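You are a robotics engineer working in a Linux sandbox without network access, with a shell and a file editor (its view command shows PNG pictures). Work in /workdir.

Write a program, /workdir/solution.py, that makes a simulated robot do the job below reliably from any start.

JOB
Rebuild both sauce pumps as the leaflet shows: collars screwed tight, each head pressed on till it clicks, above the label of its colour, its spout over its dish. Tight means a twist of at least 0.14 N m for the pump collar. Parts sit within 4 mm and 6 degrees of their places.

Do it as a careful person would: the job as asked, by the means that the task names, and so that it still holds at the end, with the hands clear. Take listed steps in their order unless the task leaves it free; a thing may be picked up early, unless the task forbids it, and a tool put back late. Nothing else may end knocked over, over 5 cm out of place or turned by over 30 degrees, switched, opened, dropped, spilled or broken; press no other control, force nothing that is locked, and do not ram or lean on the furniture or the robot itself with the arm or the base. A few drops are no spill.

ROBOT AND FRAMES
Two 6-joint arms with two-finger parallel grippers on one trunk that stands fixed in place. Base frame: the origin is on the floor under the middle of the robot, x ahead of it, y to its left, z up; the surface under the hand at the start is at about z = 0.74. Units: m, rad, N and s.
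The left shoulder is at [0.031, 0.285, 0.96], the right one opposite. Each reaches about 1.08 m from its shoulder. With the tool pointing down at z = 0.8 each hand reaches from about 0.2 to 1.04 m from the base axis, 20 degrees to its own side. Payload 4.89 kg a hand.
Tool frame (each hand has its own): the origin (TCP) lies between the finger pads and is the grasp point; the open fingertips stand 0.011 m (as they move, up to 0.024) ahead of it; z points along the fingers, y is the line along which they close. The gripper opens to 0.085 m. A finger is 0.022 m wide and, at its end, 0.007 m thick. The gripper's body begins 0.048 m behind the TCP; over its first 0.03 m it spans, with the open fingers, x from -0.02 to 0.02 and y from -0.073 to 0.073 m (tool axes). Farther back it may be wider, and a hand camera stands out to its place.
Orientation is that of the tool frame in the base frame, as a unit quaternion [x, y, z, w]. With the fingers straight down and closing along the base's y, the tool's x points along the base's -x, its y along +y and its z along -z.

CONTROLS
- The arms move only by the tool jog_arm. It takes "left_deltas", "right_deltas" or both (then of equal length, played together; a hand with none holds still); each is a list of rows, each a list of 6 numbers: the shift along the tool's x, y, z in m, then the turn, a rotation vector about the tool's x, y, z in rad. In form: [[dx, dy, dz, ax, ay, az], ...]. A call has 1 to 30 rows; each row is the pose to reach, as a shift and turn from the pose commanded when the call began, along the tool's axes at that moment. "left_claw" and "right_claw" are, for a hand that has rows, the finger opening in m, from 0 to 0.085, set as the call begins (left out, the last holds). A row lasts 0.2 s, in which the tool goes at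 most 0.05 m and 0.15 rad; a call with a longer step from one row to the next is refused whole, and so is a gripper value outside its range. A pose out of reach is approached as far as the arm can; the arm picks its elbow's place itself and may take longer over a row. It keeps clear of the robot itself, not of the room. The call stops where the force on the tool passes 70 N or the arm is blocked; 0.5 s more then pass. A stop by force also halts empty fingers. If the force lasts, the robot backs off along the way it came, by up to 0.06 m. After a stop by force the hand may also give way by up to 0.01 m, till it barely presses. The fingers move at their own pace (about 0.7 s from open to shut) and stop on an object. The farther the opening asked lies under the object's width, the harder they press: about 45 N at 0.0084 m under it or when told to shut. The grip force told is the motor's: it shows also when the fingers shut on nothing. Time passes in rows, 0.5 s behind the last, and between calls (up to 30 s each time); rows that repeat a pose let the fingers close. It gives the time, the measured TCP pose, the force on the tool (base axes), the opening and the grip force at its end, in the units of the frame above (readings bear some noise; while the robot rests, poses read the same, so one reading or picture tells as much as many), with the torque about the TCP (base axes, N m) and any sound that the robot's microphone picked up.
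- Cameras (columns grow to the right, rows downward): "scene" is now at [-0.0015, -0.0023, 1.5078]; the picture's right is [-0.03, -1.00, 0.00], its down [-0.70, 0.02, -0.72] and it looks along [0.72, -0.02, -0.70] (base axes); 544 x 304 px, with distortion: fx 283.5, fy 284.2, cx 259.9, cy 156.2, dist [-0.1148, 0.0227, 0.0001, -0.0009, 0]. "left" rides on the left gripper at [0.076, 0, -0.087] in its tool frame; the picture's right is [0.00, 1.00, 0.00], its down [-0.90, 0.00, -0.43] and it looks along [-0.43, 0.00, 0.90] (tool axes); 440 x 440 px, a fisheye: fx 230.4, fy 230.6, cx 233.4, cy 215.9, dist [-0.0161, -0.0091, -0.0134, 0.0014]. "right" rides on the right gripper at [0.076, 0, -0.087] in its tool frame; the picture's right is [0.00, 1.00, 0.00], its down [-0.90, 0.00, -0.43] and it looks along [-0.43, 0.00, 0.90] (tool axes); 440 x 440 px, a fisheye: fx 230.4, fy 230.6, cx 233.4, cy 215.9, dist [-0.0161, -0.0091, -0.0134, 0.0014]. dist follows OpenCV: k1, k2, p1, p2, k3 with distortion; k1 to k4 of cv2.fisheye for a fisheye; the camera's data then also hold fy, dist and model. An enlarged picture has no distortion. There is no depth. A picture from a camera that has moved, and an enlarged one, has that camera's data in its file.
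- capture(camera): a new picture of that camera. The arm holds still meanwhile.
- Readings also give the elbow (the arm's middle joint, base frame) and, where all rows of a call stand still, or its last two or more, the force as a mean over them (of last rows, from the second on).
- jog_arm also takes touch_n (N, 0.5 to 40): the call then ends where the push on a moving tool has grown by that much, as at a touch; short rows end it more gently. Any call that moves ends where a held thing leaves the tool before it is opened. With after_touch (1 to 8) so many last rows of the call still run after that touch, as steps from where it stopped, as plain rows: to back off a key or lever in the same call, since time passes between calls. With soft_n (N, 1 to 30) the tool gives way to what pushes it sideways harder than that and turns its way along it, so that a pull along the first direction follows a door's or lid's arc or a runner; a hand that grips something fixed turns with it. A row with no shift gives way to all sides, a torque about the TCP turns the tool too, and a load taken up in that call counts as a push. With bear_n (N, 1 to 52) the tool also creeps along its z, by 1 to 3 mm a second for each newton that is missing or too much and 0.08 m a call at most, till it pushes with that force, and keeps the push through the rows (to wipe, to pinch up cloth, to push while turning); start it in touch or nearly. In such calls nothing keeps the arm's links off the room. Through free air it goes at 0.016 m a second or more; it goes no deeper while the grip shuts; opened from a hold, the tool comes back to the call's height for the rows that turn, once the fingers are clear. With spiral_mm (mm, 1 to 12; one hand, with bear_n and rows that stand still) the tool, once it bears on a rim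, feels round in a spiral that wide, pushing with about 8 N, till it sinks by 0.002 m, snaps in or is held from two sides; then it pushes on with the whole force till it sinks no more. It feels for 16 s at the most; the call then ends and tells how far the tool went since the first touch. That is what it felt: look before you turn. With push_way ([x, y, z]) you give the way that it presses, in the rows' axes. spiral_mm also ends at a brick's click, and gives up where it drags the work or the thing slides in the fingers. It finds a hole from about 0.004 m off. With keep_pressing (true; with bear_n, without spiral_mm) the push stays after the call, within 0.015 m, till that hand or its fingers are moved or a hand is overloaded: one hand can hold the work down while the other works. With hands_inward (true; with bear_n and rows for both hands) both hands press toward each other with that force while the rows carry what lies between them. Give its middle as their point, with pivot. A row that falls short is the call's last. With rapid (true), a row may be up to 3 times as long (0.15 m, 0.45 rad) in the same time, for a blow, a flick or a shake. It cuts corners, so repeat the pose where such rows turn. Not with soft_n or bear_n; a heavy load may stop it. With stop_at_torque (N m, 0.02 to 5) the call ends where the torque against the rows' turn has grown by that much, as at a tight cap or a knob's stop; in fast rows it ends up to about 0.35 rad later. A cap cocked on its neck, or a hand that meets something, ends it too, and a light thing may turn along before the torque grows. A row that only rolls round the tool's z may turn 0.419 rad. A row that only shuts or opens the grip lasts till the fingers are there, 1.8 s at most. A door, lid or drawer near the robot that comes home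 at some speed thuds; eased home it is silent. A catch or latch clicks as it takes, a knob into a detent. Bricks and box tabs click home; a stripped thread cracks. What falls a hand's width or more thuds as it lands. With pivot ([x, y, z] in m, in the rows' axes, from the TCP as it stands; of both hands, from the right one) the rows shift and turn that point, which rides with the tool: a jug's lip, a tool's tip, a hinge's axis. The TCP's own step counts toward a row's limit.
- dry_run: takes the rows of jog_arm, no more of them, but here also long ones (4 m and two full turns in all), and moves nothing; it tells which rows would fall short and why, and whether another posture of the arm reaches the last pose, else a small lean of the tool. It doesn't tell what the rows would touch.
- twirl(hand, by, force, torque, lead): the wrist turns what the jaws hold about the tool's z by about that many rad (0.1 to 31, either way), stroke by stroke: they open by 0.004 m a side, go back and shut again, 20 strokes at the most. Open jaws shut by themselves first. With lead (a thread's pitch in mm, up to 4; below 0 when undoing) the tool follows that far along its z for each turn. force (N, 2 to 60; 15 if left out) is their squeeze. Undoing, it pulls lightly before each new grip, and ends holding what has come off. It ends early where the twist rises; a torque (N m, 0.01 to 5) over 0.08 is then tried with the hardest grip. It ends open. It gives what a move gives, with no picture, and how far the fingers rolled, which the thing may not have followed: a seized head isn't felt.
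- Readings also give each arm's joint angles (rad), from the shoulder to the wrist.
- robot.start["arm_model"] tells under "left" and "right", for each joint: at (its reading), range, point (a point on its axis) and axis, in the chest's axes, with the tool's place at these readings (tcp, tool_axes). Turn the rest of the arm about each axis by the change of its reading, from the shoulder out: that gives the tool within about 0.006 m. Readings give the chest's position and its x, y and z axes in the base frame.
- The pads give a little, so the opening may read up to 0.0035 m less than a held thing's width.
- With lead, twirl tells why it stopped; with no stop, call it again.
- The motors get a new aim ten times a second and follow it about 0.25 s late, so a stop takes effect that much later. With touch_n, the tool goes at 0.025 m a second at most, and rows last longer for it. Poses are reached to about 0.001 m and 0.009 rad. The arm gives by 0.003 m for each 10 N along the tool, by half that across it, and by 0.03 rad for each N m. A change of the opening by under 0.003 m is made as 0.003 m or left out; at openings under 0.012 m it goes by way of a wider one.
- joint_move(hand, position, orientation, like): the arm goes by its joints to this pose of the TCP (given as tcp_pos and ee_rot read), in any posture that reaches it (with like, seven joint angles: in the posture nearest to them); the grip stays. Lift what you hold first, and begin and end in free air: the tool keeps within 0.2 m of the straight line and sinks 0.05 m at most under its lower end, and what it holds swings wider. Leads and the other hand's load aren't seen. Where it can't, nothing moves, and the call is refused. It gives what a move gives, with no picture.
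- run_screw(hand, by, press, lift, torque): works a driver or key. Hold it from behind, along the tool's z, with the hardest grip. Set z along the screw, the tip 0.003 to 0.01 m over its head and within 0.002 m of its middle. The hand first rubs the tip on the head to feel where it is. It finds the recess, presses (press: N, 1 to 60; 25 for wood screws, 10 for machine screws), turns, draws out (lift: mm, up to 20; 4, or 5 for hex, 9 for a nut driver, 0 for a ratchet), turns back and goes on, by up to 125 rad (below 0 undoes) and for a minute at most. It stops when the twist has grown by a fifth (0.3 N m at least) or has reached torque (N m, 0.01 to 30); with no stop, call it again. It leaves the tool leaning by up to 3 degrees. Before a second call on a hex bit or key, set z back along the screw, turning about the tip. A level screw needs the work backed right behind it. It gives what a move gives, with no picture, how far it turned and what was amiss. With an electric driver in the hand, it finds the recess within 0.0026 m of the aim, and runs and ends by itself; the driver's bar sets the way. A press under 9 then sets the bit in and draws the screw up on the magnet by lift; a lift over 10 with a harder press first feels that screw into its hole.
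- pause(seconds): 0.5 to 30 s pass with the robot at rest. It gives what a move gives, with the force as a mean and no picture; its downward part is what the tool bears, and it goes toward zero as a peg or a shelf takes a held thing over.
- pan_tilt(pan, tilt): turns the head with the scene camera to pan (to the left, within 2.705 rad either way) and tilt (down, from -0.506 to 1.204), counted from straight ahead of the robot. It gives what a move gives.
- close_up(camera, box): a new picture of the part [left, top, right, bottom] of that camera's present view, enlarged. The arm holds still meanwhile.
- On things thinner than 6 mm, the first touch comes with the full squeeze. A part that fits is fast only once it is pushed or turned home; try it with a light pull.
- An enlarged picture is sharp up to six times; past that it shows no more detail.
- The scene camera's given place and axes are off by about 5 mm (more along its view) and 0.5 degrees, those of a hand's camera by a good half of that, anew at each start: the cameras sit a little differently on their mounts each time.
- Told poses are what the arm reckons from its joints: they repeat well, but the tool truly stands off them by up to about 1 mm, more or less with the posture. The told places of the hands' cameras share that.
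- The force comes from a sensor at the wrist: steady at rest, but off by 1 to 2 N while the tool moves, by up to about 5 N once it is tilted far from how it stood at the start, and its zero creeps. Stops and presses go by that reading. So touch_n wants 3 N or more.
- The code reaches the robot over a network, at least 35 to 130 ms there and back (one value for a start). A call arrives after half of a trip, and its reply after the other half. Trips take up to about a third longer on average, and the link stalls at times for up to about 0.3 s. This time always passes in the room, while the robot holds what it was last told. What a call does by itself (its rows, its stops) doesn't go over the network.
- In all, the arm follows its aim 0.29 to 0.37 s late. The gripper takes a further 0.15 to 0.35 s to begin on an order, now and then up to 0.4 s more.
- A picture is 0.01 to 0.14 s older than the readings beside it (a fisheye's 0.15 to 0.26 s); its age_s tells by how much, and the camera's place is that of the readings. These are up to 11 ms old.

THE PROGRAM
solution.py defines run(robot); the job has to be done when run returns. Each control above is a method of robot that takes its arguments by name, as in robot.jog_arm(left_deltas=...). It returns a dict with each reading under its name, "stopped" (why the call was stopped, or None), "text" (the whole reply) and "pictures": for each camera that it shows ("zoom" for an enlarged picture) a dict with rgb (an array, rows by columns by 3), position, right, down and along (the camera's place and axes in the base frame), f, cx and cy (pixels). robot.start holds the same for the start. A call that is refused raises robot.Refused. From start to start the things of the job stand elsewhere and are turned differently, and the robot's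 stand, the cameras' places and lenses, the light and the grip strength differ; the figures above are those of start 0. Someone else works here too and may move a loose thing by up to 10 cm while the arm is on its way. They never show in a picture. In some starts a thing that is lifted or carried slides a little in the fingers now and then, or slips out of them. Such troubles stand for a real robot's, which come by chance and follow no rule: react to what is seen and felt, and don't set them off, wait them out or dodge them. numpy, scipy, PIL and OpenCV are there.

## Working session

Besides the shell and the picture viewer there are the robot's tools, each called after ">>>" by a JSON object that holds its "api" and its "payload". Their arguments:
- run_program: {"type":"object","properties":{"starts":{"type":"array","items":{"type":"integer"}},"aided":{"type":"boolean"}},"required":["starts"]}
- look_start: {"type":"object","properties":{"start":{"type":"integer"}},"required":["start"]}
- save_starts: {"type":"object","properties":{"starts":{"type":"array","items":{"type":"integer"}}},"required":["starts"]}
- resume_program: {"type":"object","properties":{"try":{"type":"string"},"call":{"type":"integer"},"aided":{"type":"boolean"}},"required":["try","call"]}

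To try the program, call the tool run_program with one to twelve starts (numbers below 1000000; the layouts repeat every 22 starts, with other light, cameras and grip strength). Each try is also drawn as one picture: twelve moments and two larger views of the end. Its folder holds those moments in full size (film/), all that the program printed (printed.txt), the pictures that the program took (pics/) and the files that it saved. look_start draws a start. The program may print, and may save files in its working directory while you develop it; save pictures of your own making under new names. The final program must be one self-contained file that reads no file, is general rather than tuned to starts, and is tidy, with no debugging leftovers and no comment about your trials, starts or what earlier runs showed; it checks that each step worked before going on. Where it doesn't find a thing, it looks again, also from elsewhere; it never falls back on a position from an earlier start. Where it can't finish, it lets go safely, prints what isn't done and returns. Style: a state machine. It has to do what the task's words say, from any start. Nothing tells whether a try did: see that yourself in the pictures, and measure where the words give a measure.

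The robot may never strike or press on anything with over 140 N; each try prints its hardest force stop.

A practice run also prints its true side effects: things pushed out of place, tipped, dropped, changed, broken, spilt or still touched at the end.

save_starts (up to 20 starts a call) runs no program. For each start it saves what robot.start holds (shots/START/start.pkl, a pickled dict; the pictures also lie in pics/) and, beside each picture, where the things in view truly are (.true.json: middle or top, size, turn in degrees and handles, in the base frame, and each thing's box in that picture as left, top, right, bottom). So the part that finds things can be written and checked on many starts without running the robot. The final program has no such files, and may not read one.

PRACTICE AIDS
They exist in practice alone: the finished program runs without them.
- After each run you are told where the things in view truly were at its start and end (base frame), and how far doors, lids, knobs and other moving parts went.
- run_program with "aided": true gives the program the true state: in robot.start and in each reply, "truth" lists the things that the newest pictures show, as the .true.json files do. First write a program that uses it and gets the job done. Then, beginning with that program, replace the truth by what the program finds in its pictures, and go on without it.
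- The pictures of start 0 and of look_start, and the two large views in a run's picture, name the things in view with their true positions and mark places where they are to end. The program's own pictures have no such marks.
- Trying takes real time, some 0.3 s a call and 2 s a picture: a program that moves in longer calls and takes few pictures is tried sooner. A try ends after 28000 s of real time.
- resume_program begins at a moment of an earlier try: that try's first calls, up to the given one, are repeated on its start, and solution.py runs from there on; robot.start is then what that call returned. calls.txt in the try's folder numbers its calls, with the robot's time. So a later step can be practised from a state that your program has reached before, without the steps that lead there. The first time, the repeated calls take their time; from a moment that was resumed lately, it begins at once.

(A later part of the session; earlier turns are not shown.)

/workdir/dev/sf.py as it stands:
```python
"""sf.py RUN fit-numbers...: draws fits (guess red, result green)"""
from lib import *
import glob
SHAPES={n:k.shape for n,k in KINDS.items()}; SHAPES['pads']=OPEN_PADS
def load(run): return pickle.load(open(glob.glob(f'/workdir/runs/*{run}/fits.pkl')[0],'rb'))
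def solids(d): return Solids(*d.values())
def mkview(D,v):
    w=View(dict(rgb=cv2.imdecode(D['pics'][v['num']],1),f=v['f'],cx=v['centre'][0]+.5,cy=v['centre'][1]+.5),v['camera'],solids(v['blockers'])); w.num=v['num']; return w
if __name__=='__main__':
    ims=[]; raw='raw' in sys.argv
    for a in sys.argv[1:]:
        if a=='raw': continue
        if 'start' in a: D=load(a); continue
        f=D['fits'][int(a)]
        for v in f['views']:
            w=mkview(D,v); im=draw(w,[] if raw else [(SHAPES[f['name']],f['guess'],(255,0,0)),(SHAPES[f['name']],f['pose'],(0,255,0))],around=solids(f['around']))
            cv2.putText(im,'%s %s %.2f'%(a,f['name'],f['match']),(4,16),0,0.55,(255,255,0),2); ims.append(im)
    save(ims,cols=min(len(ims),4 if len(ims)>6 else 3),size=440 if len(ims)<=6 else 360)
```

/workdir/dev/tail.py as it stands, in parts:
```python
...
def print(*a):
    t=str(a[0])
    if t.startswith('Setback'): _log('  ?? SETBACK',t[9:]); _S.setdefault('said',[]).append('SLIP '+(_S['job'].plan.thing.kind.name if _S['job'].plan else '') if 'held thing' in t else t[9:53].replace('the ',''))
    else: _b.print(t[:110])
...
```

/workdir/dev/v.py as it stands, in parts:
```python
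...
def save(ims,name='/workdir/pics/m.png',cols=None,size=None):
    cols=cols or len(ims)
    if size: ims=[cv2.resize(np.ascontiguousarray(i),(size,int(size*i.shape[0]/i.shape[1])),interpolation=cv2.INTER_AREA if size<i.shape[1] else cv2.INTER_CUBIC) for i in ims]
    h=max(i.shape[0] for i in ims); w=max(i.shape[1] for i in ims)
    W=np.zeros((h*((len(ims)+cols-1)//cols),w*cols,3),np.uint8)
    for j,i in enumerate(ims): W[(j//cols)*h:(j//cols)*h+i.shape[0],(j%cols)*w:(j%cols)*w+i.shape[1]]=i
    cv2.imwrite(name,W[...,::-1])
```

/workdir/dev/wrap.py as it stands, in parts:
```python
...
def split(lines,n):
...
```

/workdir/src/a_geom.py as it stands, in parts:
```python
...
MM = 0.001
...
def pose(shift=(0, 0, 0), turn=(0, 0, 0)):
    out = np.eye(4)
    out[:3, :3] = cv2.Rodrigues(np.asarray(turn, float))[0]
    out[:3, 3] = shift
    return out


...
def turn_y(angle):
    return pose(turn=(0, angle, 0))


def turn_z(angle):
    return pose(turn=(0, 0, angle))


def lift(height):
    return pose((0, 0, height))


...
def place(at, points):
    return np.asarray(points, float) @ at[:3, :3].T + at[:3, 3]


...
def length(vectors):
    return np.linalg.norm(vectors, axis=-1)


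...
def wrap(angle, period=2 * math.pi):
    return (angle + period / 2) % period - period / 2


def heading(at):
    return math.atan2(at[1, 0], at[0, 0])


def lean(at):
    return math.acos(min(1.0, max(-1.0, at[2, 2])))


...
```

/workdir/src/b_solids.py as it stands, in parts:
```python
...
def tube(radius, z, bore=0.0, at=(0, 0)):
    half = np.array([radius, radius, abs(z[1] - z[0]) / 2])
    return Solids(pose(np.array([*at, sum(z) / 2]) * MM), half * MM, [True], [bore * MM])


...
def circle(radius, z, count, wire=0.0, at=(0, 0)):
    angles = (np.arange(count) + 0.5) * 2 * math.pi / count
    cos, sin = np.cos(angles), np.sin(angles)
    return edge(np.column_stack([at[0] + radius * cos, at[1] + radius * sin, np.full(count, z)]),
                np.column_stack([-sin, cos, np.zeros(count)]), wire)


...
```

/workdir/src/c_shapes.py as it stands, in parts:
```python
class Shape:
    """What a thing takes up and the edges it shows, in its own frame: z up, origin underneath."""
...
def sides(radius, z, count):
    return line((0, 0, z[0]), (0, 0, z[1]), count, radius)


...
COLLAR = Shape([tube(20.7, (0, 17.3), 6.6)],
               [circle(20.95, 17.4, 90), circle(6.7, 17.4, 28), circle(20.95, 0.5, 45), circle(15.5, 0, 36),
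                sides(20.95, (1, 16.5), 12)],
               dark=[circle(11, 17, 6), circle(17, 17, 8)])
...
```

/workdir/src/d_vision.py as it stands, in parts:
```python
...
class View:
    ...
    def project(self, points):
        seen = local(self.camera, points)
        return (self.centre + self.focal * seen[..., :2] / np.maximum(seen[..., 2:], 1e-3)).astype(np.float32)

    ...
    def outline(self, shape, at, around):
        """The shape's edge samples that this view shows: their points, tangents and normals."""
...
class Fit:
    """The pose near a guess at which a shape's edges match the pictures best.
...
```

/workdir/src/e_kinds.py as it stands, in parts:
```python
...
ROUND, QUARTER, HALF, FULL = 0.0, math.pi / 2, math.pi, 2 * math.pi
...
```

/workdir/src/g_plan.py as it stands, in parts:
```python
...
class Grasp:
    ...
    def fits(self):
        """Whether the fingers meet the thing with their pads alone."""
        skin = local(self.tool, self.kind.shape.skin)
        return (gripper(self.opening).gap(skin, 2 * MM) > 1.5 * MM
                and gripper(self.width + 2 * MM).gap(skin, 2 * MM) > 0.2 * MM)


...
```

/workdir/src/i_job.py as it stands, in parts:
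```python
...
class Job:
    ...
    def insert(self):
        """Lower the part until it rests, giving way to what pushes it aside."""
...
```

View /workdir/pics/m.png

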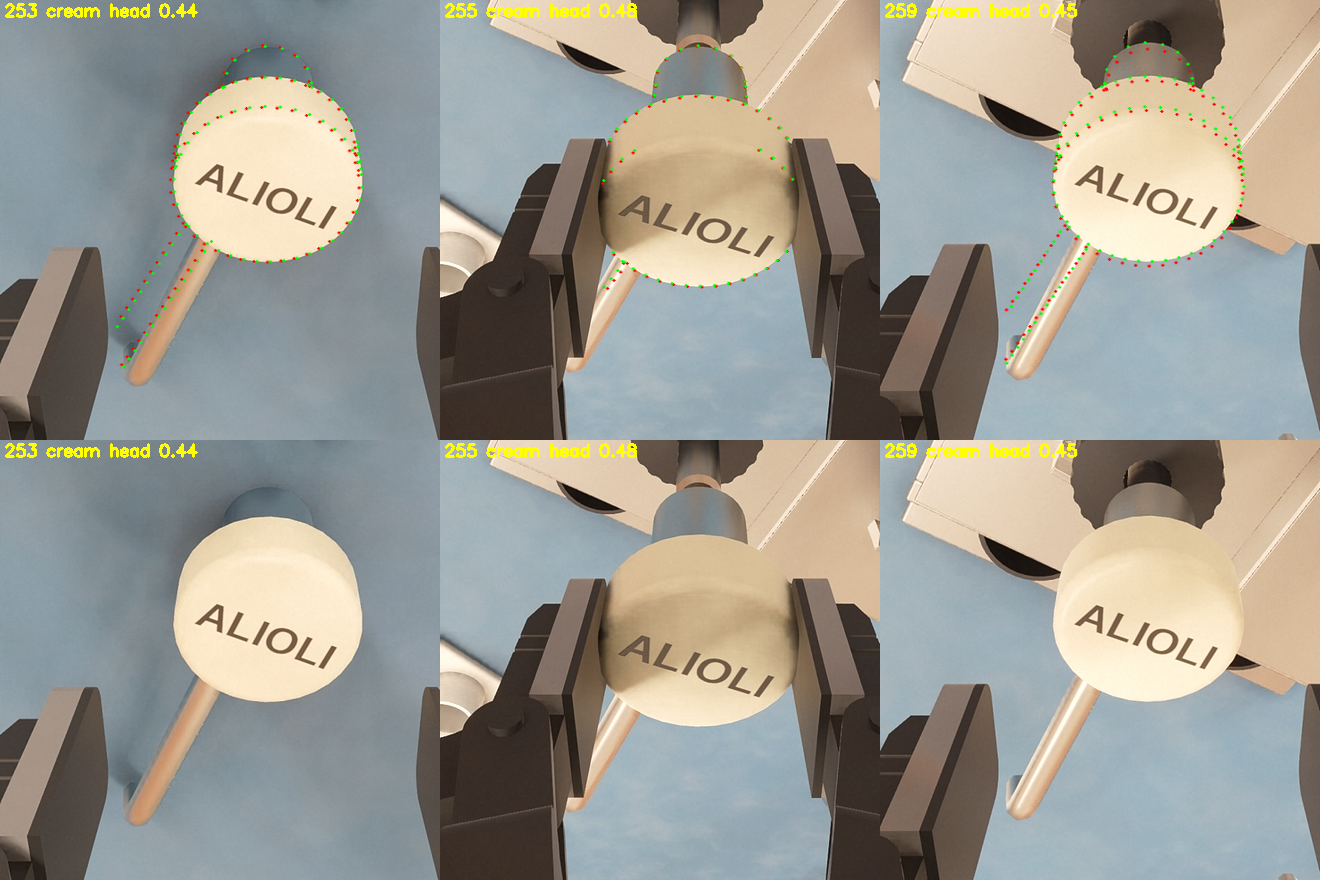

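```bash
cd /workdir/dev && cat > headyaw.py <<'P'
"""refits recorded head fits with several twists"""
from sf import *
import os
out=[]
for path in sorted(glob.glob('/workdir/runs/0[12]*_start*/fits.pkl'))[int(sys.argv[1])::2]:
    run=path.split('/')[-2]
    if int(run[:3])<18: continue
    D=pickle.load(open(path,'rb')); seen=set()
    for k,f in enumerate(D['fits']):
        if 'head' not in f['name'] or len(f['views'])!=1 or (f['views'][0]['num']) in seen or f['guess'][2,2]<0.95: continue
        seen.add(f['views'][0]['num'])
        T=[t for t in f['truth'] if t['name']==f['name'].replace(' ',' pump ')]
        if not T or T[0].get('tilt',0)>8 or length(place(f['guess'],np.array((0,-42,23))*MM)-T[0]['centre'])>0.012: continue
        V=[mkview(D,v) for v in f['views']]; row=[]
        for base in (0,0.11,-0.11):
            r=[]
            for tw in (0,0.11,-0.11,):
                F=Fit(SHAPES[f['name']],f['guess']@turn_z(base+tw),V,f['play'],f['pivot'],solids(f['around']),f['reach'])
                r.append((F.score,F.match,F.count,math.degrees(wrap(heading(F.pose)-math.radians(T[0]['yaw'])))))
            row.append(r)
        out.append((run,k,f['state'],np.array(row)))
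pickle.dump(out,open(f'/tmp/hy{sys.argv[1]}.pkl','wb'))
P
export OMP_NUM_THREADS=1; (timeout 550 python3 headyaw.py 0 & timeout 550 python3 headyaw.py 1; wait); cat > /tmp/hy.py <<'P'
import pickle,numpy as np
R=pickle.load(open('/tmp/hy0.pkl','rb'))+pickle.load(open('/tmp/hy1.pkl','rb'))
for st in ('approach','aim','inspect'):
    A=[r for r in R if r[2]==st]; print(st,len(A))
    for pen in (9,0.0,0.01,0.02,0.04):
        s=''
        for b in (0,1,2):
            e=np.array([abs(r[3][b][np.argmax(r[3][b][:,0]-pen*np.array([0,1,1]))][3]) for r in A]); s+='  | >2.5: %2d >4: %2d max %.1f'%((e>2.5).sum(),(e>4).sum(),e.max())
        print('  pen',pen,s)
for r in R:
    b=r[3][0]
    if abs(b[0,3])>2.5 or abs(b[np.argmax(b[:,0])][3])>2.5: print(r[:3],np.round(b,2).tolist())
P
python3 /tmp/hy.py
```

```text
approach 86
  pen 9   | >2.5:  2 >4:  1 max 6.2  | >2.5: 17 >4:  8 max 12.5  | >2.5: 27 >4: 18 max 10.6
  pen 0.0   | >2.5:  1 >4:  0 max 2.7  | >2.5:  1 >4:  0 max 2.7  | >2.5:  2 >4:  1 max 6.2
  pen 0.01   | >2.5:  1 >4:  0 max 2.7  | >2.5:  1 >4:  0 max 2.7  | >2.5:  2 >4:  1 max 6.2
  pen 0.02   | >2.5:  1 >4:  0 max 2.7  | >2.5:  1 >4:  0 max 2.7  | >2.5:  2 >4:  1 max 6.2
  pen 0.04   | >2.5:  1 >4:  0 max 2.7  | >2.5:  1 >4:  0 max 2.7  | >2.5:  7 >4:  3 max 10.6
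aim 94
  pen 9   | >2.5:  8 >4:  5 max 8.8  | >2.5: 89 >4: 82 max 11.9  | >2.5: 90 >4: 86 max 10.9
  pen 0.0   | >2.5:  9 >4:  6 max 6.2  | >2.5:  8 >4:  5 max 8.8  | >2.5: 10 >4:  7 max 10.9
  pen 0.01   | >2.5:  9 >4:  6 max 6.2  | >2.5:  9 >4:  6 max 8.8  | >2.5: 11 >4:  8 max 10.9
  pen 0.02   | >2.5:  7 >4:  4 max 5.1  | >2.5: 10 >4:  7 max 8.8  | >2.5: 12 >4:  9 max 10.9
  pen 0.04   | >2.5:  7 >4:  4 max 5.1  | >2.5: 12 >4:  9 max 8.8  | >2.5: 13 >4: 10 max 10.9
inspect 82
  pen 9   | >2.5:  4 >4:  2 max 5.4  | >2.5: 17 >4: 14 max 9.2  | >2.5: 13 >4: 12 max 7.0
  pen 0.0   | >2.5:  2 >4:  2 max 5.1  | >2.5:  3 >4:  1 max 4.1  | >2.5:  3 >4:  3 max 5.4
  pen 0.01   | >2.5:  2 >4:  2 max 5.1  | >2.5:  3 >4:  1 max 4.1  | >2.5:  3 >4:  3 max 5.4
  pen 0.02   | >2.5:  1 >4:  1 max 4.1  | >2.5:  3 >4:  1 max 4.1  | >2.5:  4 >4:  4 max 7.0
  pen 0.04   | >2.5:  3 >4:  1 max 4.1  | >2.5:  3 >4:  3 max 9.2  | >2.5:  5 >4:  5 max 7.0
('020_start41', 302, 'aim') [[0.41, 0.4, 90.0, -3.32], [0.33, 0.33, 87.0, 1.65], [0.26, 0.25, 90.0, -9.29]]
('020_start49', 512, 'aim') [[0.47, 0.33, 107.0, 4.52], [0.41, 0.26, 106.0, 10.72], [0.41, 0.3, 105.0, -1.04]]
('020_start49', 515, 'inspect') [[0.45, 0.43, 126.0, 3.18], [0.42, 0.39, 127.0, 9.17], [0.47, 0.34, 126.0, 0.92]]
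('021_start55', 237, 'approach') [[0.44, 0.34, 106.0, -2.74], [0.35, 0.31, 107.0, 2.1], [0.42, 0.3, 108.0, -3.11]]
('021_start55', 238, 'aim') [[0.33, 0.32, 83.0, -4.0], [0.23, 0.24, 76.0, 2.08], [0.23, 0.25, 83.0, -8.33]]
('024_start81', 8, 'inspect') [[0.47, 0.36, 110.0, 1.99], [0.45, 0.34, 110.0, 2.05], [0.48, 0.38, 110.0, -5.1]]
('024_start81', 422, 'aim') [[0.23, 0.14, 86.0, 5.04], [0.12, 0.03, 88.0, 8.33], [0.11, 0.12, 85.0, -0.92]]
('024_start81', 425, 'inspect') [[0.43, 0.36, 112.0, 3.05], [0.39, 0.32, 114.0, 5.41], [0.46, 0.38, 113.0, 2.13]]
('019_start22', 266, 'aim') [[0.32, 0.33, 87.0, 8.78], [0.28, 0.28, 88.0, 11.87], [0.4, 0.44, 85.0, 0.91]]
('024_start80', 227, 'aim') [[0.11, 0.08, 86.0, -0.88], [0.1, 0.08, 81.0, 4.98], [0.13, 0.08, 88.0, -5.93]]
('024_start80', 230, 'aim') [[0.1, 0.08, 85.0, -1.09], [0.09, 0.09, 81.0, 4.41], [0.12, 0.07, 89.0, -6.21]]
('024_start80', 233, 'aim') [[0.09, 0.1, 85.0, -1.05], [0.1, 0.08, 82.0, 4.59], [0.13, 0.07, 88.0, -5.06]]
('024_start80', 242, 'aim') [[0.32, 0.28, 88.0, -3.7], [0.29, 0.21, 87.0, 3.57], [0.25, 0.24, 91.0, -9.03]]
('024_start80', 245, 'inspect') [[0.49, 0.42, 113.0, -4.09], [0.44, 0.35, 115.0, -2.68], [0.5, 0.44, 114.0, -4.15]]
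('024_start80', 253, 'approach') [[0.55, 0.44, 106.0, -6.21], [0.66, 0.64, 108.0, -0.55], [0.52, 0.43, 101.0, -10.55]]
('024_start80', 255, 'aim') [[0.3, 0.48, 55.0, -6.84], [0.36, 0.5, 64.0, 0.16], [0.3, 0.52, 52.0, -10.94]]
('024_start80', 259, 'inspect') [[0.48, 0.45, 104.0, -5.43], [0.61, 0.52, 107.0, 0.09], [0.46, 0.43, 102.0, -6.98]]
('024_start82', 328, 'aim') [[0.43, 0.31, 90.0, -2.62], [0.33, 0.35, 91.0, 2.5], [0.32, 0.28, 89.0, -9.63]]
```

```bash
cd /workdir && sed -n 763,815p runs/024_start77/log.txt | cut -c1-185; echo ======; sed -n 735,812p runs/024_start79/log.txt | cut -c1-185 | grep -v "m0\.[01]"
```

```text
APPROACH 890s (real 798) collar left pitch -10 at [832 165 740] -> collar of the left pump [842 -53 879] cost 1.07
      #468 918s jog_a l n20  [833.3 175.9 815.2] F [-0.6 0.8 -0.2] T [-0.11 -0.08 0.04] w53.6/0  
    fit380 collar [469] m0.47 n165 d [-0.5 -0.2 0.5] [-0.2 0.2 -0.0] at [831.8 164.4 0.6] err[-0.2 -0.5 1.1] yaw 0.0/136.0 tilt 0.2/180
    fit381 collar [469] m0.47 n165 d [-0.4 0.1 0.9] [-0.7 0.7 0.0] at [831.8 164.6 1.0] err[-0.1 -0.3 1.5] yaw -0.0/136.0 tilt 0.9/180
    fit382 collar [469] m0.39 n156 d [-0.6 -0.5 0.9] [0.0 0.2 0.0] at [831.8 164.1 18.3] err[-0.3 -0.9 1.8] yaw -180.0/136.0 tilt 179.9/180
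      #470 922s jog_a l n13  [839.0 128.7 889.9] F [-2.1 0.9 -1.0] T [-0.10 -0.31 -0.07] w53.6/0  
    fit383 collar [469, 471] m0.43 n329 d [-0.6 -0.3 0.3] [-0.0 0.1 -0.0] at [831.7 164.3 0.4] err[-0.3 -0.7 0.9] yaw 0.0/136.0 tilt 0.0/180
    fit384 collar [469, 471] m0.44 n329 d [-0.6 -0.4 0.3] [-0.5 0.6 0.0] at [831.7 164.2 0.4] err[-0.3 -0.7 0.9] yaw -0.0/136.0 tilt 0.7/180
    fit385 collar [469, 471] m0.39 n317 d [-0.6 -0.3 1.2] [0.1 0.2 0.0] at [831.7 164.3 18.6] err[-0.3 -0.7 2.1] yaw 180.0/136.0 tilt 179.9/180
      #472 925s jog_a l n13  [832.5 175.5 815.5] F [-0.4 0.7 -0.1] T [-0.10 -0.05 0.04] w53.6/0  
GRIP 925s (real 813) 
      #473 928s jog_a l n9 {'touch_n': 6.0} [831.2 167.1 765.1] F [-1.0 0.5 0.0] T [-0.05 -0.14 0.05] w53.6/0  
      #474 931s jog_a l n1 {'left_claw': 0.032} [831.2 167.3 765.8] F [-0.4 1.0 0.2] T [-0.11 -0.07 0.03] w40.5/48  
      #475 932s jog_a l n3  [831.4 167.1 800.7] F [-0.4 0.7 -1.2] T [-0.11 -0.06 0.02] w40.5/48  
CARRY 932s (real 817) 
      #476 940s jog_a l n23  [840.3 -82.4 971.4] F [-0.9 1.1 -0.5] T [-0.16 -0.15 0.02] w40.5/48  
    fit386 piston [477] m0.54 n58 d [2.0 -1.8 0.5] [-0.0 -0.0 0.0] at [844.2 -54.8 95.5] err[-0.9 -0.8 1.0] yaw -14.4/135.0 tilt 0.1/0
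AIM 940s (real 827) 
      #478 942s jog_a l n3  [842.0 -53.5 961.0] F [-1.0 0.9 -0.5] T [-0.13 -0.17 0.01] w40.5/48  
    fit387 collar [479] m0.43 n111 d [0.1 -0.0 -0.0] [-0.0 0.0 0.0] at [843.9 -54.9 195.6] err[-1.1 -0.9 0.1] yaw 60.3/-165.0 tilt 0.1/179
    fit388 collar [479] m0.41 n111 d [0.1 -0.0 -0.0] [-0.0 0.1 0.0] at [843.9 -54.8 195.6] err[-1.1 -0.9 0.1] yaw 60.3/-165.0 tilt 0.1/179
    fit389 collar [479] m0.42 n111 d [-0.5 0.1 0.7] [-0.0 -0.4 0.0] at [844.6 -55.2 195.0] err[-0.4 -1.2 -0.5] yaw 60.3/-165.0 tilt 0.4/179
    fit390 piston [477, 479] m0.51 n66 d [-0.0 -0.0 0.6] [-0.1 1.0 0.0] at [842.5 -54.5 95.6] err[-1.7 -0.6 1.1] yaw -14.4/135.0 tilt 1.0/0
INSERT 942s (real 829) 
      #480 946s jog_a l n10 {'touch_n': 6.0} [842.1 -53.2 908.8] F [-1.3 0.9 0.9] T [-0.16 -0.21 0.01] w40.5/48 stopped in row 10 (left hand): the force on the tool changed 
      #481 948s jog_a l n7 {'touch_n': 6.0} [841.0 -52.4 909.0] F [-1.3 0.6 0.5] T [-0.09 -0.20 0.04] w40.5/48 stopped in row 7 (left hand): the force on the tool changed  
      #482 950s jog_a l n7 {'touch_n': 6.0} [844.1 -53.4 908.9] F [-2.2 0.9 0.7] T [-0.12 -0.27 0.04] w40.5/48 stopped in row 7 (left hand): the force on the tool changed  
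      #483 952s jog_a l n7 {'touch_n': 6.0} [843.9 -53.3 908.9] F [-1.3 0.9 0.6] T [-0.13 -0.19 0.01] w40.5/48 stopped in row 7 (left hand): the force on the tool changed  
      #484 954s jog_a l n7 {'touch_n': 6.0} [840.5 -51.6 908.6] F [-1.1 1.3 0.5] T [-0.19 -0.19 0.02] w40.5/48 stopped in row 7 (left hand): the force on the tool changed  
      #485 956s jog_a l n7 {'touch_n': 6.0} [846.2 -54.5 908.8] F [-1.3 0.7 0.6] T [-0.12 -0.22 0.02] w40.5/48 stopped in row 7 (left hand): the force on the tool changed  
      #486 958s jog_a l n7 {'touch_n': 6.0} [843.8 -51.9 908.9] F [-1.3 0.6 0.5] T [-0.11 -0.22 0.04] w40.5/48 stopped in row 7 (left hand): the force on the tool changed  
RELEASE 958s (real 873) 
      #487 960s jog_a l n1 {'left_claw': 0.054000000000000006} [843.8 -51.9 908.9] F [-1.2 0.9 -0.9] T [-0.13 -0.20 0.05] w54.4/0  
      #488 961s jog_a l n4  [836.4 -47.7 958.2] F [-1.4 1.1 -1.1] T [-0.15 -0.23 0.00] w54.4/0  
INSPECT 961s (real 878) 
    fit391 collar [489] m0.49 n136 d [-3.0 -0.3 0.8] [-0.2 0.2 -0.0] at [843.1 -53.4 144.3] err[-0.9 -0.4 1.8] yaw 60.4/-165.0 tilt 0.1/180
CHOOSE 961s (real 878) 
APPROACH 961s (real 878) collar right pitch 0 at [843 -53 884] -> collar of the left pump [843 -53 884] cost 0.34
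      #490 966s jog_a l n20  [448.8 620.3 1118.6] F [-1.2 0.6 -0.4] T [-0.07 -0.19 0.02] w54.4/0  
      #491 970s jog_a r n19  [843.5 -52.8 959.6] F [0.4 0.1 -0.5] T [0.00 0.05 0.00] w53.6/0  
    fit392 collar [492] m0.47 n132 d [-0.1 0.4 -0.4] [0.0 0.1 0.0] at [843.0 -53.0 143.9] err[-1.0 -0.0 1.4] yaw 60.4/-165.0 tilt 0.1/180
GRIP 970s (real 884) 
      #493 974s jog_a r n9 {'touch_n': 6.0} [842.4 -53.1 909.3] F [0.3 0.5 0.0] T [-0.05 0.04 0.01] w53.6/0  
TIGHTEN 974s (real 885) 
      #494 1044s twirl r n0 {'hand': 'right', 'by': 18.0, 'force': 15.0, 'torque': 0.22, 'lead': 3.0} [843.4 -52.1 908.8] F [0.1 0.1 0.7] T [0.01 0.02 0.00] w61.5/0  ['fingers rolled: 1
      #495 1112s twirl r n0 {'hand': 'right', 'by': 18.0, 'force': 15.0, 'torque': 0.22, 'lead': 3.0} [841.9 -54.5 911.1] F [0.4 0.7 0.9] T [-0.08 0.06 0.00] w61.5/0  ['fingers rolled: 
      #496 1179s twirl r n0 {'hand': 'right', 'by': 18.0, 'force': 15.0, 'torque': 0.22, 'lead': 3.0} [839.9 -54.2 910.8] F [-0.2 0.9 0.1] T [-0.12 -0.04 0.01] w62.4/0  ['fingers rolled
      #497 1180s jog_a r n4  [838.8 -54.0 961.3] F [1.1 0.9 0.3] T [-0.11 0.16 -0.01] w62.4/0  
INSPECT 1180s (real 1259) 
    fit393 collar [498] m0.35 n131 d [-0.6 -0.7 -2.1] [0.0 -0.0 0.0] at [842.4 -53.7 127.9] err[-0.6 1.3 -14.6] yaw 60.4/174.0 tilt 0.1/180
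  ?? SETBACK the collar of the left pump is not home.
CHOOSE 1180s (real 1260) 
APPROACH 1180s (real 1260) collar right pitch 0 at [842 -54 868] -> collar of the left pump [842 -54 868] cost 0.96
======
  found: red head [964 -342 763] 0.59 FALSE | true: valve ball [770 172 775] tilt 101; pump collar [612 -52 748] tilt 180
CHOOSE 703s (real 652) 
APPROACH 703s (real 654) collar left pitch 0 at [612 -52 740] -> collar of the left pump [780 59 877] cost 0.14
      #364 723s jog_a l n20  [611.3 -51.5 815.3] F [0.2 0.5 0.1] T [-0.07 0.02 0.00] w54.3/0  
    fit374 collar [365] m0.49 n165 d [-0.5 -0.3 0.1] [0.0 -0.1 -0.0] at [611.3 -52.4 -0.4] err[-0.7 -0.4 0.1] yaw -0.0/-178.0 tilt 0.1/180
    fit375 collar [365] m0.48 n164 d [-0.9 -0.2 0.7] [0.4 -0.1 0.0] at [610.9 -52.3 0.2] err[-1.1 -0.3 0.7] yaw -0.0/-178.0 tilt 0.4/180
    fit376 collar [365] m0.39 n159 d [-0.1 -0.1 0.0] [0.4 -0.2 0.0] at [611.7 -52.4 16.8] err[-0.3 -0.3 0.3] yaw 180.0/-178.0 tilt 179.6/180
      #366 725s jog_a l n4  [599.8 -57.0 881.6] F [0.3 0.3 -1.2] T [-0.04 0.06 -0.01] w54.3/0  
    fit377 collar [365, 367] m0.47 n329 d [-0.9 -0.1 0.7] [0.0 0.1 0.0] at [610.9 -52.3 0.2] err[-1.1 -0.3 0.7] yaw 0.0/-178.0 tilt 0.1/180
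    fit378 collar [365, 367] m0.47 n328 d [-1.1 -0.1 0.9] [0.5 0.3 0.0] at [610.7 -52.2 0.5] err[-1.2 -0.3 1.0] yaw 0.0/-178.0 tilt 0.6/180
    fit379 collar [365, 367] m0.41 n318 d [-0.8 -0.1 1.5] [0.2 -0.1 -0.0] at [611.0 -52.3 18.3] err[-1.0 -0.3 1.8] yaw 180.0/-178.0 tilt 179.8/180
      #368 726s jog_a l n4  [610.9 -51.9 815.5] F [0.7 0.7 -0.4] T [-0.11 0.11 0.01] w54.3/0  
GRIP 726s (real 664) 
      #369 730s jog_a l n9 {'touch_n': 6.0} [611.2 -52.5 766.2] F [-0.1 0.4 -0.1] T [-0.06 -0.01 0.01] w54.3/0  
      #370 731s jog_a l n1 {'left_claw': 0.032} [611.2 -52.5 766.4] F [0.0 0.5 0.6] T [-0.08 0.00 0.02] w42.0/38  
      #371 732s jog_a l n4  [656.6 -52.2 800.5] F [0.0 0.2 -0.7] T [-0.05 0.01 -0.01] w42.0/38  
CARRY 732s (real 668) 
      #372 742s jog_a l n24  [750.0 58.9 971.5] F [0.2 0.0 -0.3] T [-0.01 0.03 0.00] w42.0/38  
    fit380 piston [373] m0.69 n60 d [0.5 0.1 0.2] [0.2 0.0 0.0] at [780.5 59.9 95.2] err[0.5 0.8 0.7] yaw -9.6/134.0 tilt 0.2/0
AIM 742s (real 680) 
      #374 744s jog_a l n3  [780.1 59.6 962.0] F [-0.4 0.8 -1.0] T [-0.13 -0.06 0.01] w42.0/39  
    fit381 collar [375] m0.47 n119 d [0.4 -0.1 0.4] [0.0 -0.0 -0.0] at [780.1 59.8 196.1] err[0.1 0.8 0.6] yaw -100.1/82.0 tilt 0.2/180
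    fit382 collar [375] m0.47 n119 d [0.3 -0.1 0.6] [-0.0 0.1 0.0] at [780.1 59.7 195.9] err[0.1 0.7 0.4] yaw -100.1/82.0 tilt 0.1/180
    fit383 collar [375] m0.46 n119 d [-0.1 -0.0 0.8] [0.0 0.4 -0.0] at [780.0 59.4 195.7] err[0.0 0.3 0.2] yaw -100.1/82.0 tilt 0.2/180
    fit384 piston [373, 375] m0.69 n72 d [0.0 -0.0 0.2] [0.1 -0.0 -0.0] at [780.6 59.7 95.2] err[0.6 0.7 0.7] yaw -9.6/134.0 tilt 0.1/0
INSERT 744s (real 682) 
      #376 745s jog_a l n3 {'touch_n': 6.0} [780.0 59.5 949.7] F [0.7 0.6 0.2] T [-0.09 0.11 -0.01] w42.0/39  
  DROP in insert collar 0.20
      #377 747s jog_a l n1 {'left_claw': 0.054000000000000006} [780.0 59.4 949.8] F [0.7 0.6 0.0] T [-0.09 0.09 0.01] w53.5/0  
      #378 748s jog_a l n1 {'left_claw': 0.032} [780.0 59.4 949.8] F [0.7 0.7 0.2] T [-0.10 0.08 0.01] w31.6/0  
  !! TROUBLE Trouble('the collar is not in the fingers')
  ?? SETBACK the collar is not in the fingers.
RECOVER 748s (real 685) collar left pitch 0 at [611 -52 740] -> collar of the left pump [781 60 878] cost 0.14
      #379 750s pause r n0 {'seconds': 1.0} [450.5 -620.0 1120.1] F [1.0 -0.1 -0.3] T [0.01 0.13 -0.02] w23.5/0  
RELEASE 750s (real 685) 
      #380 751s jog_a l n1 {'left_claw': 0.054000000000000006} [780.0 59.4 949.8] F [0.6 0.7 0.4] T [-0.10 0.07 0.00] w53.5/0  
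      #381 753s jog_a l n4  [780.5 59.4 999.3] F [0.0 0.0 -0.4] T [0.00 -0.02 -0.02] w53.5/0  
INSPECT 753s (real 687) 
    fit385 collar [382] m0.49 n136 d [0.3 0.1 5.5] [-0.2 0.6 -0.0] at [780.3 60.1 143.5] err[0.4 1.1 1.0] yaw -99.6/83.0 tilt 0.7/180
    fit387 collar [382] m0.39 n144 d [0.3 -0.3 5.1] [-0.1 0.5 0.0] at [780.4 59.6 160.4] err[0.4 0.6 0.9] yaw 80.4/83.0 tilt 179.4/180
    fit388 collar [382] m0.48 n136 d [0.7 0.9 5.3] [-0.1 0.1 0.0] at [780.6 59.9 143.3] err[0.6 0.9 0.8] yaw 95.0/83.0 tilt 0.1/180
    fit390 collar [382] m0.38 n143 d [0.2 0.7 5.0] [-0.1 0.1 -0.0] at [780.2 59.7 160.3] err[0.2 0.7 0.8] yaw -85.0/83.0 tilt 179.8/180
    fit391 collar [382] m0.37 n131 d [1.1 1.2 -0.5] [-0.0 -0.7 -0.0] at [781.0 60.2 129.5] err[0.9 1.2 -13.0] yaw 95.0/83.0 tilt 0.8/180
    fit392 collar [382] m0.28 n96 d [0.3 -1.0 0.7] [-13.2 0.3 0.0] at [780.2 56.0 130.9] err[0.2 -1.0 -11.8] yaw 95.2/83.0 tilt 13.3/180
    fit393 collar [382] m0.28 n142 d [-0.0 -1.1 6.7] [-0.2 0.1 -0.0] at [779.9 57.9 154.0] err[-0.1 -1.1 -5.5] yaw -85.0/83.0 tilt 179.8/180
      #383 754s jog_a l n5  [732.6 -29.7 1021.3] F [0.5 1.9 -0.5] T [-0.25 0.05 -0.06] w53.5/0  
    fit394 collar [382, 384] m0.49 n272 d [0.2 -0.3 4.7] [0.3 0.3 0.0] at [780.2 59.7 142.7] err[0.3 0.6 0.2] yaw -99.6/83.0 tilt 0.8/180
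    fit396 collar [382, 384] m0.41 n287 d [0.1 -0.4 5.2] [-0.1 -0.1 0.0] at [780.1 59.6 160.5] err[0.1 0.6 1.0] yaw 80.4/83.0 tilt 179.7/180
    fit397 collar [382, 384] m0.49 n272 d [0.3 0.6 4.6] [-0.1 0.2 0.0] at [780.3 59.6 142.6] err[0.3 0.6 0.1] yaw 95.0/83.0 tilt 0.2/180
    fit399 collar [382, 384] m0.42 n287 d [0.2 0.8 5.2] [-0.2 0.1 0.0] at [780.2 59.8 160.5] err[0.2 0.8 1.0] yaw -85.0/83.0 tilt 179.7/180
    fit400 collar [382, 384] m0.29 n247 d [0.6 0.6 -3.8] [-0.0 -0.3 -0.0] at [780.6 59.6 126.2] err[0.5 0.6 -16.3] yaw 95.0/83.0 tilt 0.4/180
    fit401 collar [382, 384] m0.25 n247 d [2.0 0.7 -1.8] [-1.0 -9.1 0.0] at [783.3 59.6 128.4] err[2.0 0.7 -14.3] yaw 94.9/83.0 tilt 9.2/180
    fit402 collar [382, 384] m0.43 n288 d [0.2 0.7 13.1] [-0.2 0.1 0.0] at [780.2 59.8 160.4] err[0.2 0.7 0.9] yaw -85.0/83.0 tilt 179.7/180
CHOOSE 754s (real 690) 
APPROACH 754s (real 690) collar left pitch 0 at [780 60 883] -> collar of the left pump [780 60 883] cost 0.26
      #385 761s jog_a l n25  [780.3 60.6 957.9] F [-0.2 0.4 -0.4] T [-0.06 -0.03 0.00] w53.5/0  
    fit403 collar [386] m0.44 n134 d [-0.3 -0.8 0.5] [-0.1 -0.1 0.0] at [780.0 58.8 143.0] err[-0.0 -0.2 0.5] yaw 95.0/83.0 tilt 0.3/180
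GRIP 761s (real 693) 
      #387 764s jog_a l n9 {'touch_n': 6.0} [780.4 58.7 909.2] F [0.2 0.7 0.2] T [-0.12 0.03 0.01] w53.5/0  
TIGHTEN 764s (real 695) 
      #388 832s twirl l n0 {'hand': 'left', 'by': 18.0, 'force': 15.0, 'torque': 0.22, 'lead': 3.0} [778.9 59.3 910.1] F [-0.4 0.7 -0.8] T [-0.10 -0.06 -0.02] w61.6/0  ['fingers rolled:
      #389 901s twirl l n0 {'hand': 'left', 'by': 18.0, 'force': 15.0, 'torque': 0.22, 'lead': 3.0} [777.3 60.1 909.0] F [0.4 0.7 -0.2] T [-0.10 0.05 -0.01] w61.6/0  ['fingers rolled: 1
      #390 967s twirl l n0 {'hand': 'left', 'by': 18.0, 'force': 15.0, 'torque': 0.22, 'lead': 3.0} [776.7 59.8 911.0] F [-0.2 0.9 -0.3] T [-0.14 -0.03 -0.01] w61.6/0  ['fingers rolled:
      #391 968s jog_a l n4  [776.6 61.0 960.7] F [0.2 0.4 -0.8] T [-0.06 0.02 -0.02] w61.6/0  
INSPECT 968s (real 988) 
    fit404 collar [392] m0.36 n128 d [-1.4 -0.8 -3.3] [0.1 0.4 -0.0] at [778.5 58.0 126.7] err[0.6 -0.0 -15.8] yaw 95.0/11.0 tilt 0.5/180
  ?? SETBACK the collar of the left pump is not home.
CHOOSE 968s (real 989) 
APPROACH 968s (real 989) collar left pitch 0 at [779 58 867] -> collar of the left pump [779 58 867] cost 1.08
      #393 970s jog_a l n1 {'left_claw': 0.054000000000000006} [776.6 60.9 960.7] F [0.1 0.5 -0.9] T [-0.08 0.00 -0.02] w54.9/0  
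      #394 976s jog_a l n30  [778.8 58.3 942.6] F [-0.1 0.6 -0.3] T [-0.07 -0.02 -0.01] w54.9/0  
      #395 977s jog_a l n1  [780.0 57.4 942.3] F [0.5 0.6 -0.3] T [-0.09 0.06 -0.01] w54.9/0  
    fit405 collar [396] m0.38 n138 d [-0.0 0.0 -0.8] [0.2 -0.6 0.0] at [778.5 58.0 125.8] err[0.5 -0.0 -16.7] yaw 95.0/11.0 tilt 0.2/180
GRIP 977s (real 993) 
```

```bash
cd /workdir/dev && python3 sf.py 024_start79 374 376 372 024_start79 716 2>/dev/null; grep -n "fit.*collar" ../runs/024_start79/log.txt | head -5; grep -n -B1 -A8 "^COLLAR" ../src/c_shapes.py; sed -n 1,25p ../src/c_shapes.py; grep -n -A22 "^def circle" ../src/*.py | head -60
```

```text
66:    fit24 collar [61] m0.59 n165 d [0.0 0.0 -0.6] [0.1 0.1 0.0] at [728.9 203.0 -0.5] err[-0.0 -0.0 -0.0] yaw 0.0/-173.0 tilt 0.1/0
74:    fit25 collar [66] m0.60 n119 d [0.1 0.0 0.1] [-0.0 0.0 0.0] at [651.1 -5.2 21.5] err[0.1 0.8 0.0] yaw -104.8/83.0 tilt 0.3/0
75:    fit26 collar [66] m0.60 n119 d [0.1 -0.0 0.1] [0.0 -0.0 -0.0] at [651.1 -5.1 21.6] err[0.1 0.8 0.1] yaw -104.8/83.0 tilt 0.2/0
76:    fit27 collar [66] m0.61 n119 d [0.3 -0.0 -0.1] [0.0 0.1 0.0] at [651.2 -4.9 21.7] err[0.2 1.0 0.2] yaw -104.8/83.0 tilt 0.3/0
83:    fit28 collar [70] m0.59 n165 d [0.1 0.1 0.3] [0.2 -0.1 0.0] at [649.5 -4.7 -0.3] err[0.5 0.3 0.2] yaw -104.8/83.0 tilt 0.2/0
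65-               dark=[circle(8.5, 14, 6)], light=[circle(1.5, 87, 3)])
66:COLLAR = Shape([tube(20.7, (0, 17.3), 6.6)],
67-               [circle(20.95, 17.4, 90), circle(6.7, 17.4, 28), circle(20.95, 0.5, 45), circle(15.5, 0, 36),
68-                sides(20.95, (1, 16.5), 12)],
69-               dark=[circle(11, 17, 6), circle(17, 17, 8)])
70-CREAM_HEAD, RED_HEAD = head_shape("light"), head_shape("red")
71-LEAFLET = Shape([box((-210, 210), (0, 3), (3, 297)).moved(turn_x(-0.47)), box((-210, 210), (137, 195), (0, 265))],
72-                [line((-210, 0, 2), (210, 0, 2), 40)] + [line((x, 0, 2), (x, 60, 120), 8) for x in (-210, 210)],
73-                spacing=12 * MM, light=[line((-30, y, 2 * y), (x, y, 2 * y), 4) for y in (3, 40) for x in (210, -210)],
74-                blue=[line((-210, -8, 0), (210, -8, 0), 7)] + [line((x, 0, 0), (x, 30, 0), 5) for x in (-222, 222)])
class Shape:
    """What a thing takes up and the edges it shows, in its own frame: z up, origin underneath."""

    def __init__(self, solids, edges, spacing=4 * MM, **colours):
        self.solids = sum(solids, NOTHING)
        self.edges = np.concatenate(edges)
        self.colours = {name: np.concatenate(rows)[:, :3] for name, rows in colours.items()}
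        self.skin = self.solids.skin(spacing)
        self.core = self.solids.grown(-2.5 * MM).skin(2 * spacing)


def sides(radius, z, count):
    return line((0, 0, z[0]), (0, 0, z[1]), count, radius)


def rack_shape(flip):
    cups = [(21, 33, 17, (31.5 * flip, 75)), (17, 16, 13, (-32.5 * flip, 75)), (9, 11, 6, (-32.5 * flip, 4)),
            (7, 20, 0, (31.5 * flip, 4)), (10, 18, 0, (-32.5 * flip, -71)), (5.5, 32, 0, (-32.5 * flip, -71)),
            (6, 12, 0, (39.5 * flip, -81))]
    return Shape([box((-62, 62), (-102, 102), (0, 8))] + [tube(r, (8, top), bore, at) for r, top, bore, at in cups],
                 [oblong((-61.5, 61.5), (-102, 102), 7, 20)]
                 + [circle(bore or r, top, 16, at=at) for r, top, bore, at in cups],
                 light=[line((0, -20, 8), (0, 60, 8), 3), oblong((-54, 54), (-94, 94), 8, 5)])


../src/b_solids.py:118:def circle(radius, z, count, wire=0.0, at=(0, 0)):
../src/b_solids.py-119-    angles = (np.arange(count) + 0.5) * 2 * math.pi / count
../src/b_solids.py-120-    cos, sin = np.cos(angles), np.sin(angles)
../src/b_solids.py-121-    return edge(np.column_stack([at[0] + radius * cos, at[1] + radius * sin, np.full(count, z)]),
../src/b_solids.py-122-                np.column_stack([-sin, cos, np.zeros(count)]), wire)
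../src/b_solids.py-123-
../src/b_solids.py-124-
../src/b_solids.py-125-def globe(radius, z, count):
../src/b_solids.py-126-    """A sphere's contour, as wires through its middle in directions that spread evenly."""
../src/b_solids.py-127-    rise, angles = (np.arange(count) + 0.5) / count * 0.6, np.arange(count) * math.pi * (3 - math.sqrt(5))
../src/b_solids.py-128-    flat = np.sqrt(1 - rise ** 2)
../src/b_solids.py-129-    return edge(np.tile((0.0, 0.0, z), (count, 1)),
../src/b_solids.py-130-                np.column_stack([flat * np.cos(angles), flat * np.sin(angles), rise]), radius)
```

```bash
cd /workdir/dev && cat > /tmp/cv.py <<'P'
import sys; sys.path.insert(0,'/workdir/dev')
from sf import *
ims=[]
for run,ks in (('024_start79',(24,374,376)),('024_start77',(380,382,391))):
    D=load(run)
    for k in ks:
        f=D['fits'][k]; w=mkview(D,f['views'][0])
        raw=np.clip(255*((np.exp(w.image)-12)/255).clip(0)**0.5,0,255).astype(np.uint8).copy()
        p,t,n=w.outline(COLLAR,f['pose'],solids(f['around']))
        for u in w.project(p): cv2.circle(raw,tuple(int(round(x)) for x in u),1,(0,255,0),-1)
        cv2.putText(raw,'%d m%.2f lean %.0f'%(k,f['match'],math.degrees(lean(f['pose']))),(4,16),0,0.55,(255,255,0),2); ims.append(raw)
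save(ims,cols=3,size=440)
P
python3 /tmp/cv.py
```

```text
(no output)
```

View /workdir/pics/m.png

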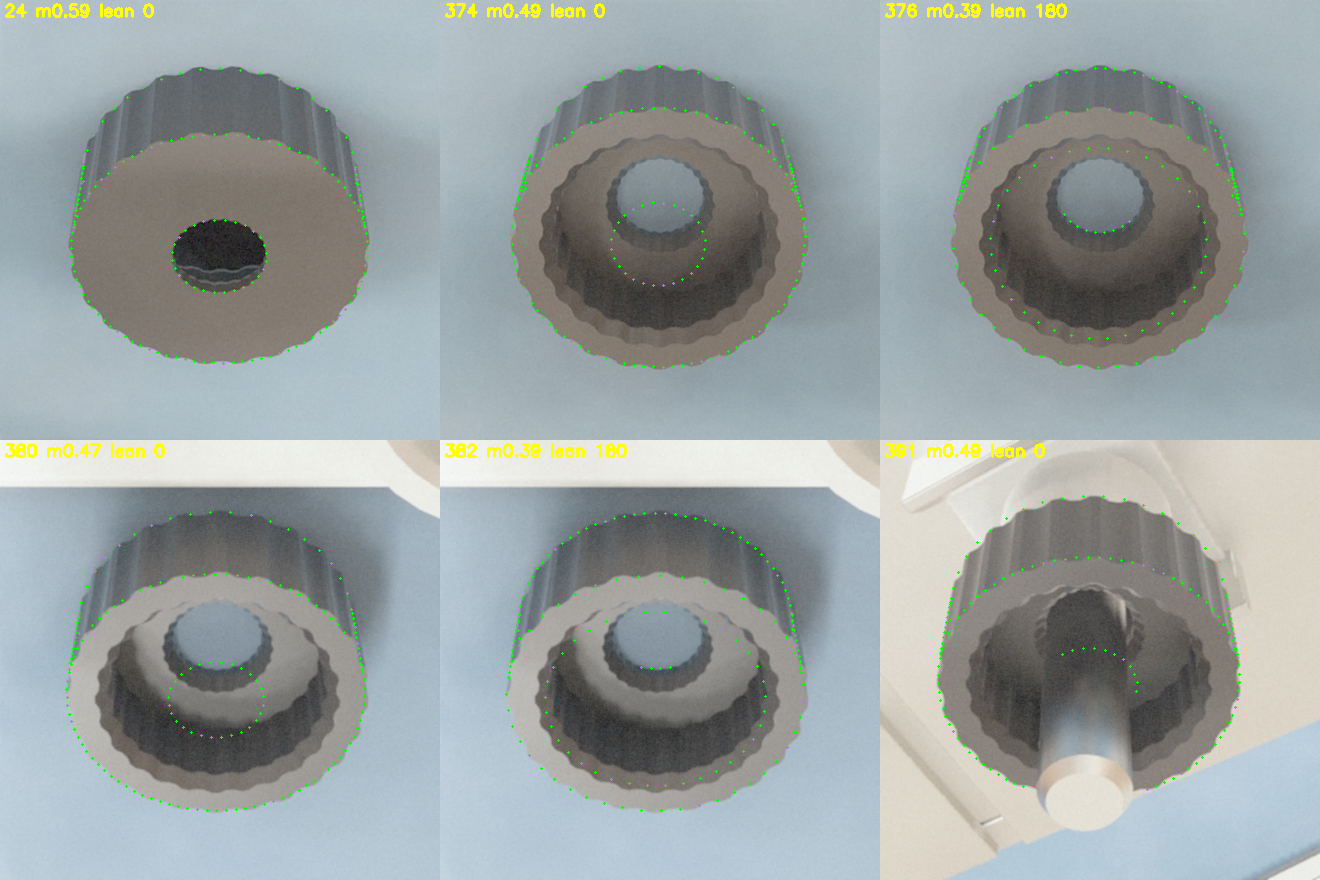

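```bash
cd /workdir/dev && cat > collarflip.py <<'P'
"""upright vs upside-down scores of collar models on recorded close views"""
from sf import *
def model(r,nin,nhole,nlow,solid):
    S=[tube(20.7,(0,17.3),6.6)] if not solid else [tube(20.7,(0,14),16.6),tube(20.7,(14,17.3),6.6)]
    return Shape(S,[circle(20.95,17.4,90),circle(6.7,17.4,nhole),circle(20.95,0.5,nlow),circle(r,0,nin),sides(20.95,(1,16.5),12)])
M={'old':model(15.5,36,28,45,0),'16.6':model(16.6,48,28,45,0),'17':model(17,48,28,45,0),'17.3':model(17.3,48,28,45,0),'17s':model(17,48,28,45,1),'17s40':model(17,60,40,45,1)}
rows=[]
for path in sorted(glob.glob('/workdir/runs/0[12]*_start*/fits.pkl')):
    run=path.split('/')[-2]
    if int(run[:3])<19 or run[:3] in('021','022','020'): continue
    D=pickle.load(open(path,'rb')); seen=set(); n=0
    for k,f in enumerate(D['fits']):
        if f['name']!='collar' or f['state']!='approach' or len(f['views'])!=1 or f['views'][0]['num'] in seen or abs(f['pose'][2,2])<0.95: continue
        seen.add(f['views'][0]['num']); c=place(f['pose'],np.array((0,0,8.7))*MM)
        T=[t for t in f['truth'] if t['name']=='pump collar' and length(c-t['centre'])<0.006]
        if not T or c[2]>0.87 or 10<T[0].get('tilt',0)<170: continue
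        up=T[0].get('tilt',0)<90; n+=up
        if up and n>1: continue
        V=[mkview(D,v) for v in f['views']]; r=[]
        for S in M.values():
            r.append([Fit(S,pose(c)@R@lift(-8.7*MM),V,f['play'],f['pivot'],solids(f['around']),f['reach']).score for R in (np.eye(4),turn_y(HALF))])
        rows.append((up,run,k,np.array(r)))
print(list(M))
for up in (True,False):
    A=np.array([r[3] for r in rows if r[0]==up]); d=A[...,0]-A[...,1]
    print('upright' if up else 'flipped',len(A),'right score',A[...,0 if up else 1].mean(0),'diff min',d.min(0),'max',d.max(0),'mean',d.mean(0))
P
OMP_NUM_THREADS=1 timeout 550 python3 collarflip.py
```

```text
['old', '16.6', '17', '17.3', '17s', '17s40']
upright 21 right score [0.59 0.59 0.59 0.59 0.59 0.61] diff min [0.11 0.15 0.14 0.15 0.15 0.2 ] max [0.21 0.24 0.25 0.24 0.26 0.31] mean [0.18 0.2  0.2  0.21 0.22 0.26]
flipped 34 right score [0.41 0.56 0.56 0.5  0.56 0.58] diff min [ 0.04 -0.11 -0.12 -0.07 -0.12 -0.17] max [ 0.16 -0.04 -0.02  0.05 -0.02 -0.07] mean [ 0.08 -0.08 -0.07 -0.02 -0.07 -0.12]
```

```bash
cd /workdir && grep -n "DROP\|SETBACK\|^APPROACH\|found:" runs/024_start76/log.txt | awk -F: '$1>=568' | cut -c1-260 | head -34
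```

```text
568:APPROACH 795s (real 701) collar left pitch 0 at [780 -16 850] -> collar of the right pump [761 53 879] cost 0.21
605:APPROACH 853s (real 764) collar left pitch 0 at [761 53 884] -> collar of the right pump [761 53 884] cost 0.16
624:  ?? SETBACK the collar is not where it was.
629:  found: red head [656 -359 763] 0.51 FALSE; collar [764 -13 861] 0.47 lying | true: valve ball [761 53 775] tilt 166; pump collar [763 -13 857] tilt 180
633:  ?? SETBACK there is no way to fit the collar of the left pump.
636:  found: red head [656 -357 763] 0.52 FALSE | true: valve ball [761 53 775] tilt 166; pump collar [763 -13 857] tilt 180
638:APPROACH 1182s (real 1172) collar left pitch 0 at [763 -13 850] -> collar of the right pump [761 53 880] cost 0.22
675:APPROACH 1235s (real 1229) collar right pitch 0 at [760 52 884] -> collar of the right pump [760 52 884] cost 0.22
689:  ?? SETBACK the collar of the right pump is not home.
691:APPROACH 1457s (real 1530) collar left pitch 0 at [761 54 868] -> collar of the right pump [761 54 868] cost 0.84
711:  ?? SETBACK the collar is not where it was.
716:  found: red head [655 -360 763] 0.51 FALSE; collar [932 170 749] 0.56 lying | true: valve ball [761 53 775] tilt 74; pump collar [931 170 748] tilt 180
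718:APPROACH 1720s (real 1843) collar right pitch 0 at [642 -255 739] -> collar of the right pump [761 54 879] cost 0.16
751:APPROACH 1772s (real 1883) collar right pitch 0 at [761 53 879] -> collar of the right pump [761 53 879] cost 0.31
762:APPROACH 1846s (real 1993) collar left pitch -126 at [932 170 757] -> None [706 190 826] cost 8.64
773:APPROACH 1862s (real 2001) collar left pitch 0 at [931 171 739] -> collar of the left pump [767 -58 879] cost 0.70
790:  DROP collar [862 88 146] stand-rel [84 -68 144]
793:  ?? SETBACK drop collar.
798:  found: red head [658 -355 763] 0.56 FALSE; collar [879 106 764] 0.53 lying | true: valve ball [761 52 775] tilt 75; pump collar [880 107 760] tilt 180
800:APPROACH 1943s (real 2072) collar left pitch -126 at [879 106 773] -> None [706 190 826] cost 8.64
810:APPROACH 1965s (real 2082) collar left pitch 10 at [880 107 752] -> collar of the left pump [766 -58 879] cost 0.99
820:APPROACH 1970s (real 2089) collar left pitch -126 at [879 106 770] -> None [706 190 826] cost 8.64
830:APPROACH 1982s (real 2097) collar left pitch 10 at [880 106 751] -> collar of the left pump [766 -58 879] cost 1.09
840:APPROACH 1988s (real 2105) collar left pitch -126 at [879 106 770] -> None [706 190 826] cost 8.65
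850:APPROACH 1999s (real 2112) collar left pitch 10 at [880 106 751] -> collar of the left pump [766 -58 879] cost 1.09
860:APPROACH 2005s (real 2120) collar left pitch -126 at [879 106 769] -> None [706 190 826] cost 8.65
870:APPROACH 2017s (real 2127) collar left pitch 10 at [880 107 752] -> collar of the left pump [766 -58 879] cost 1.02
880:APPROACH 2022s (real 2135) collar left pitch -126 at [879 106 770] -> None [706 190 826] cost 8.65
890:APPROACH 2034s (real 2143) collar left pitch 10 at [880 106 751] -> collar of the left pump [766 -58 879] cost 1.09
900:APPROACH 2039s (real 2150) collar left pitch -126 at [879 106 770] -> None [706 190 826] cost 8.65
910:APPROACH 2050s (real 2157) collar left pitch 10 at [880 106 752] -> collar of the left pump [766 -58 879] cost 1.01
920:APPROACH 2055s (real 2164) collar left pitch -126 at [879 106 770] -> None [706 190 826] cost 8.65
930:APPROACH 2066s (real 2170) collar left pitch 10 at [880 107 752] -> collar of the left pump [766 -58 879] cost 0.93
940:APPROACH 2071s (real 2177) collar left pitch -126 at [879 106 770] -> None [706 190 826] cost 8.65
```

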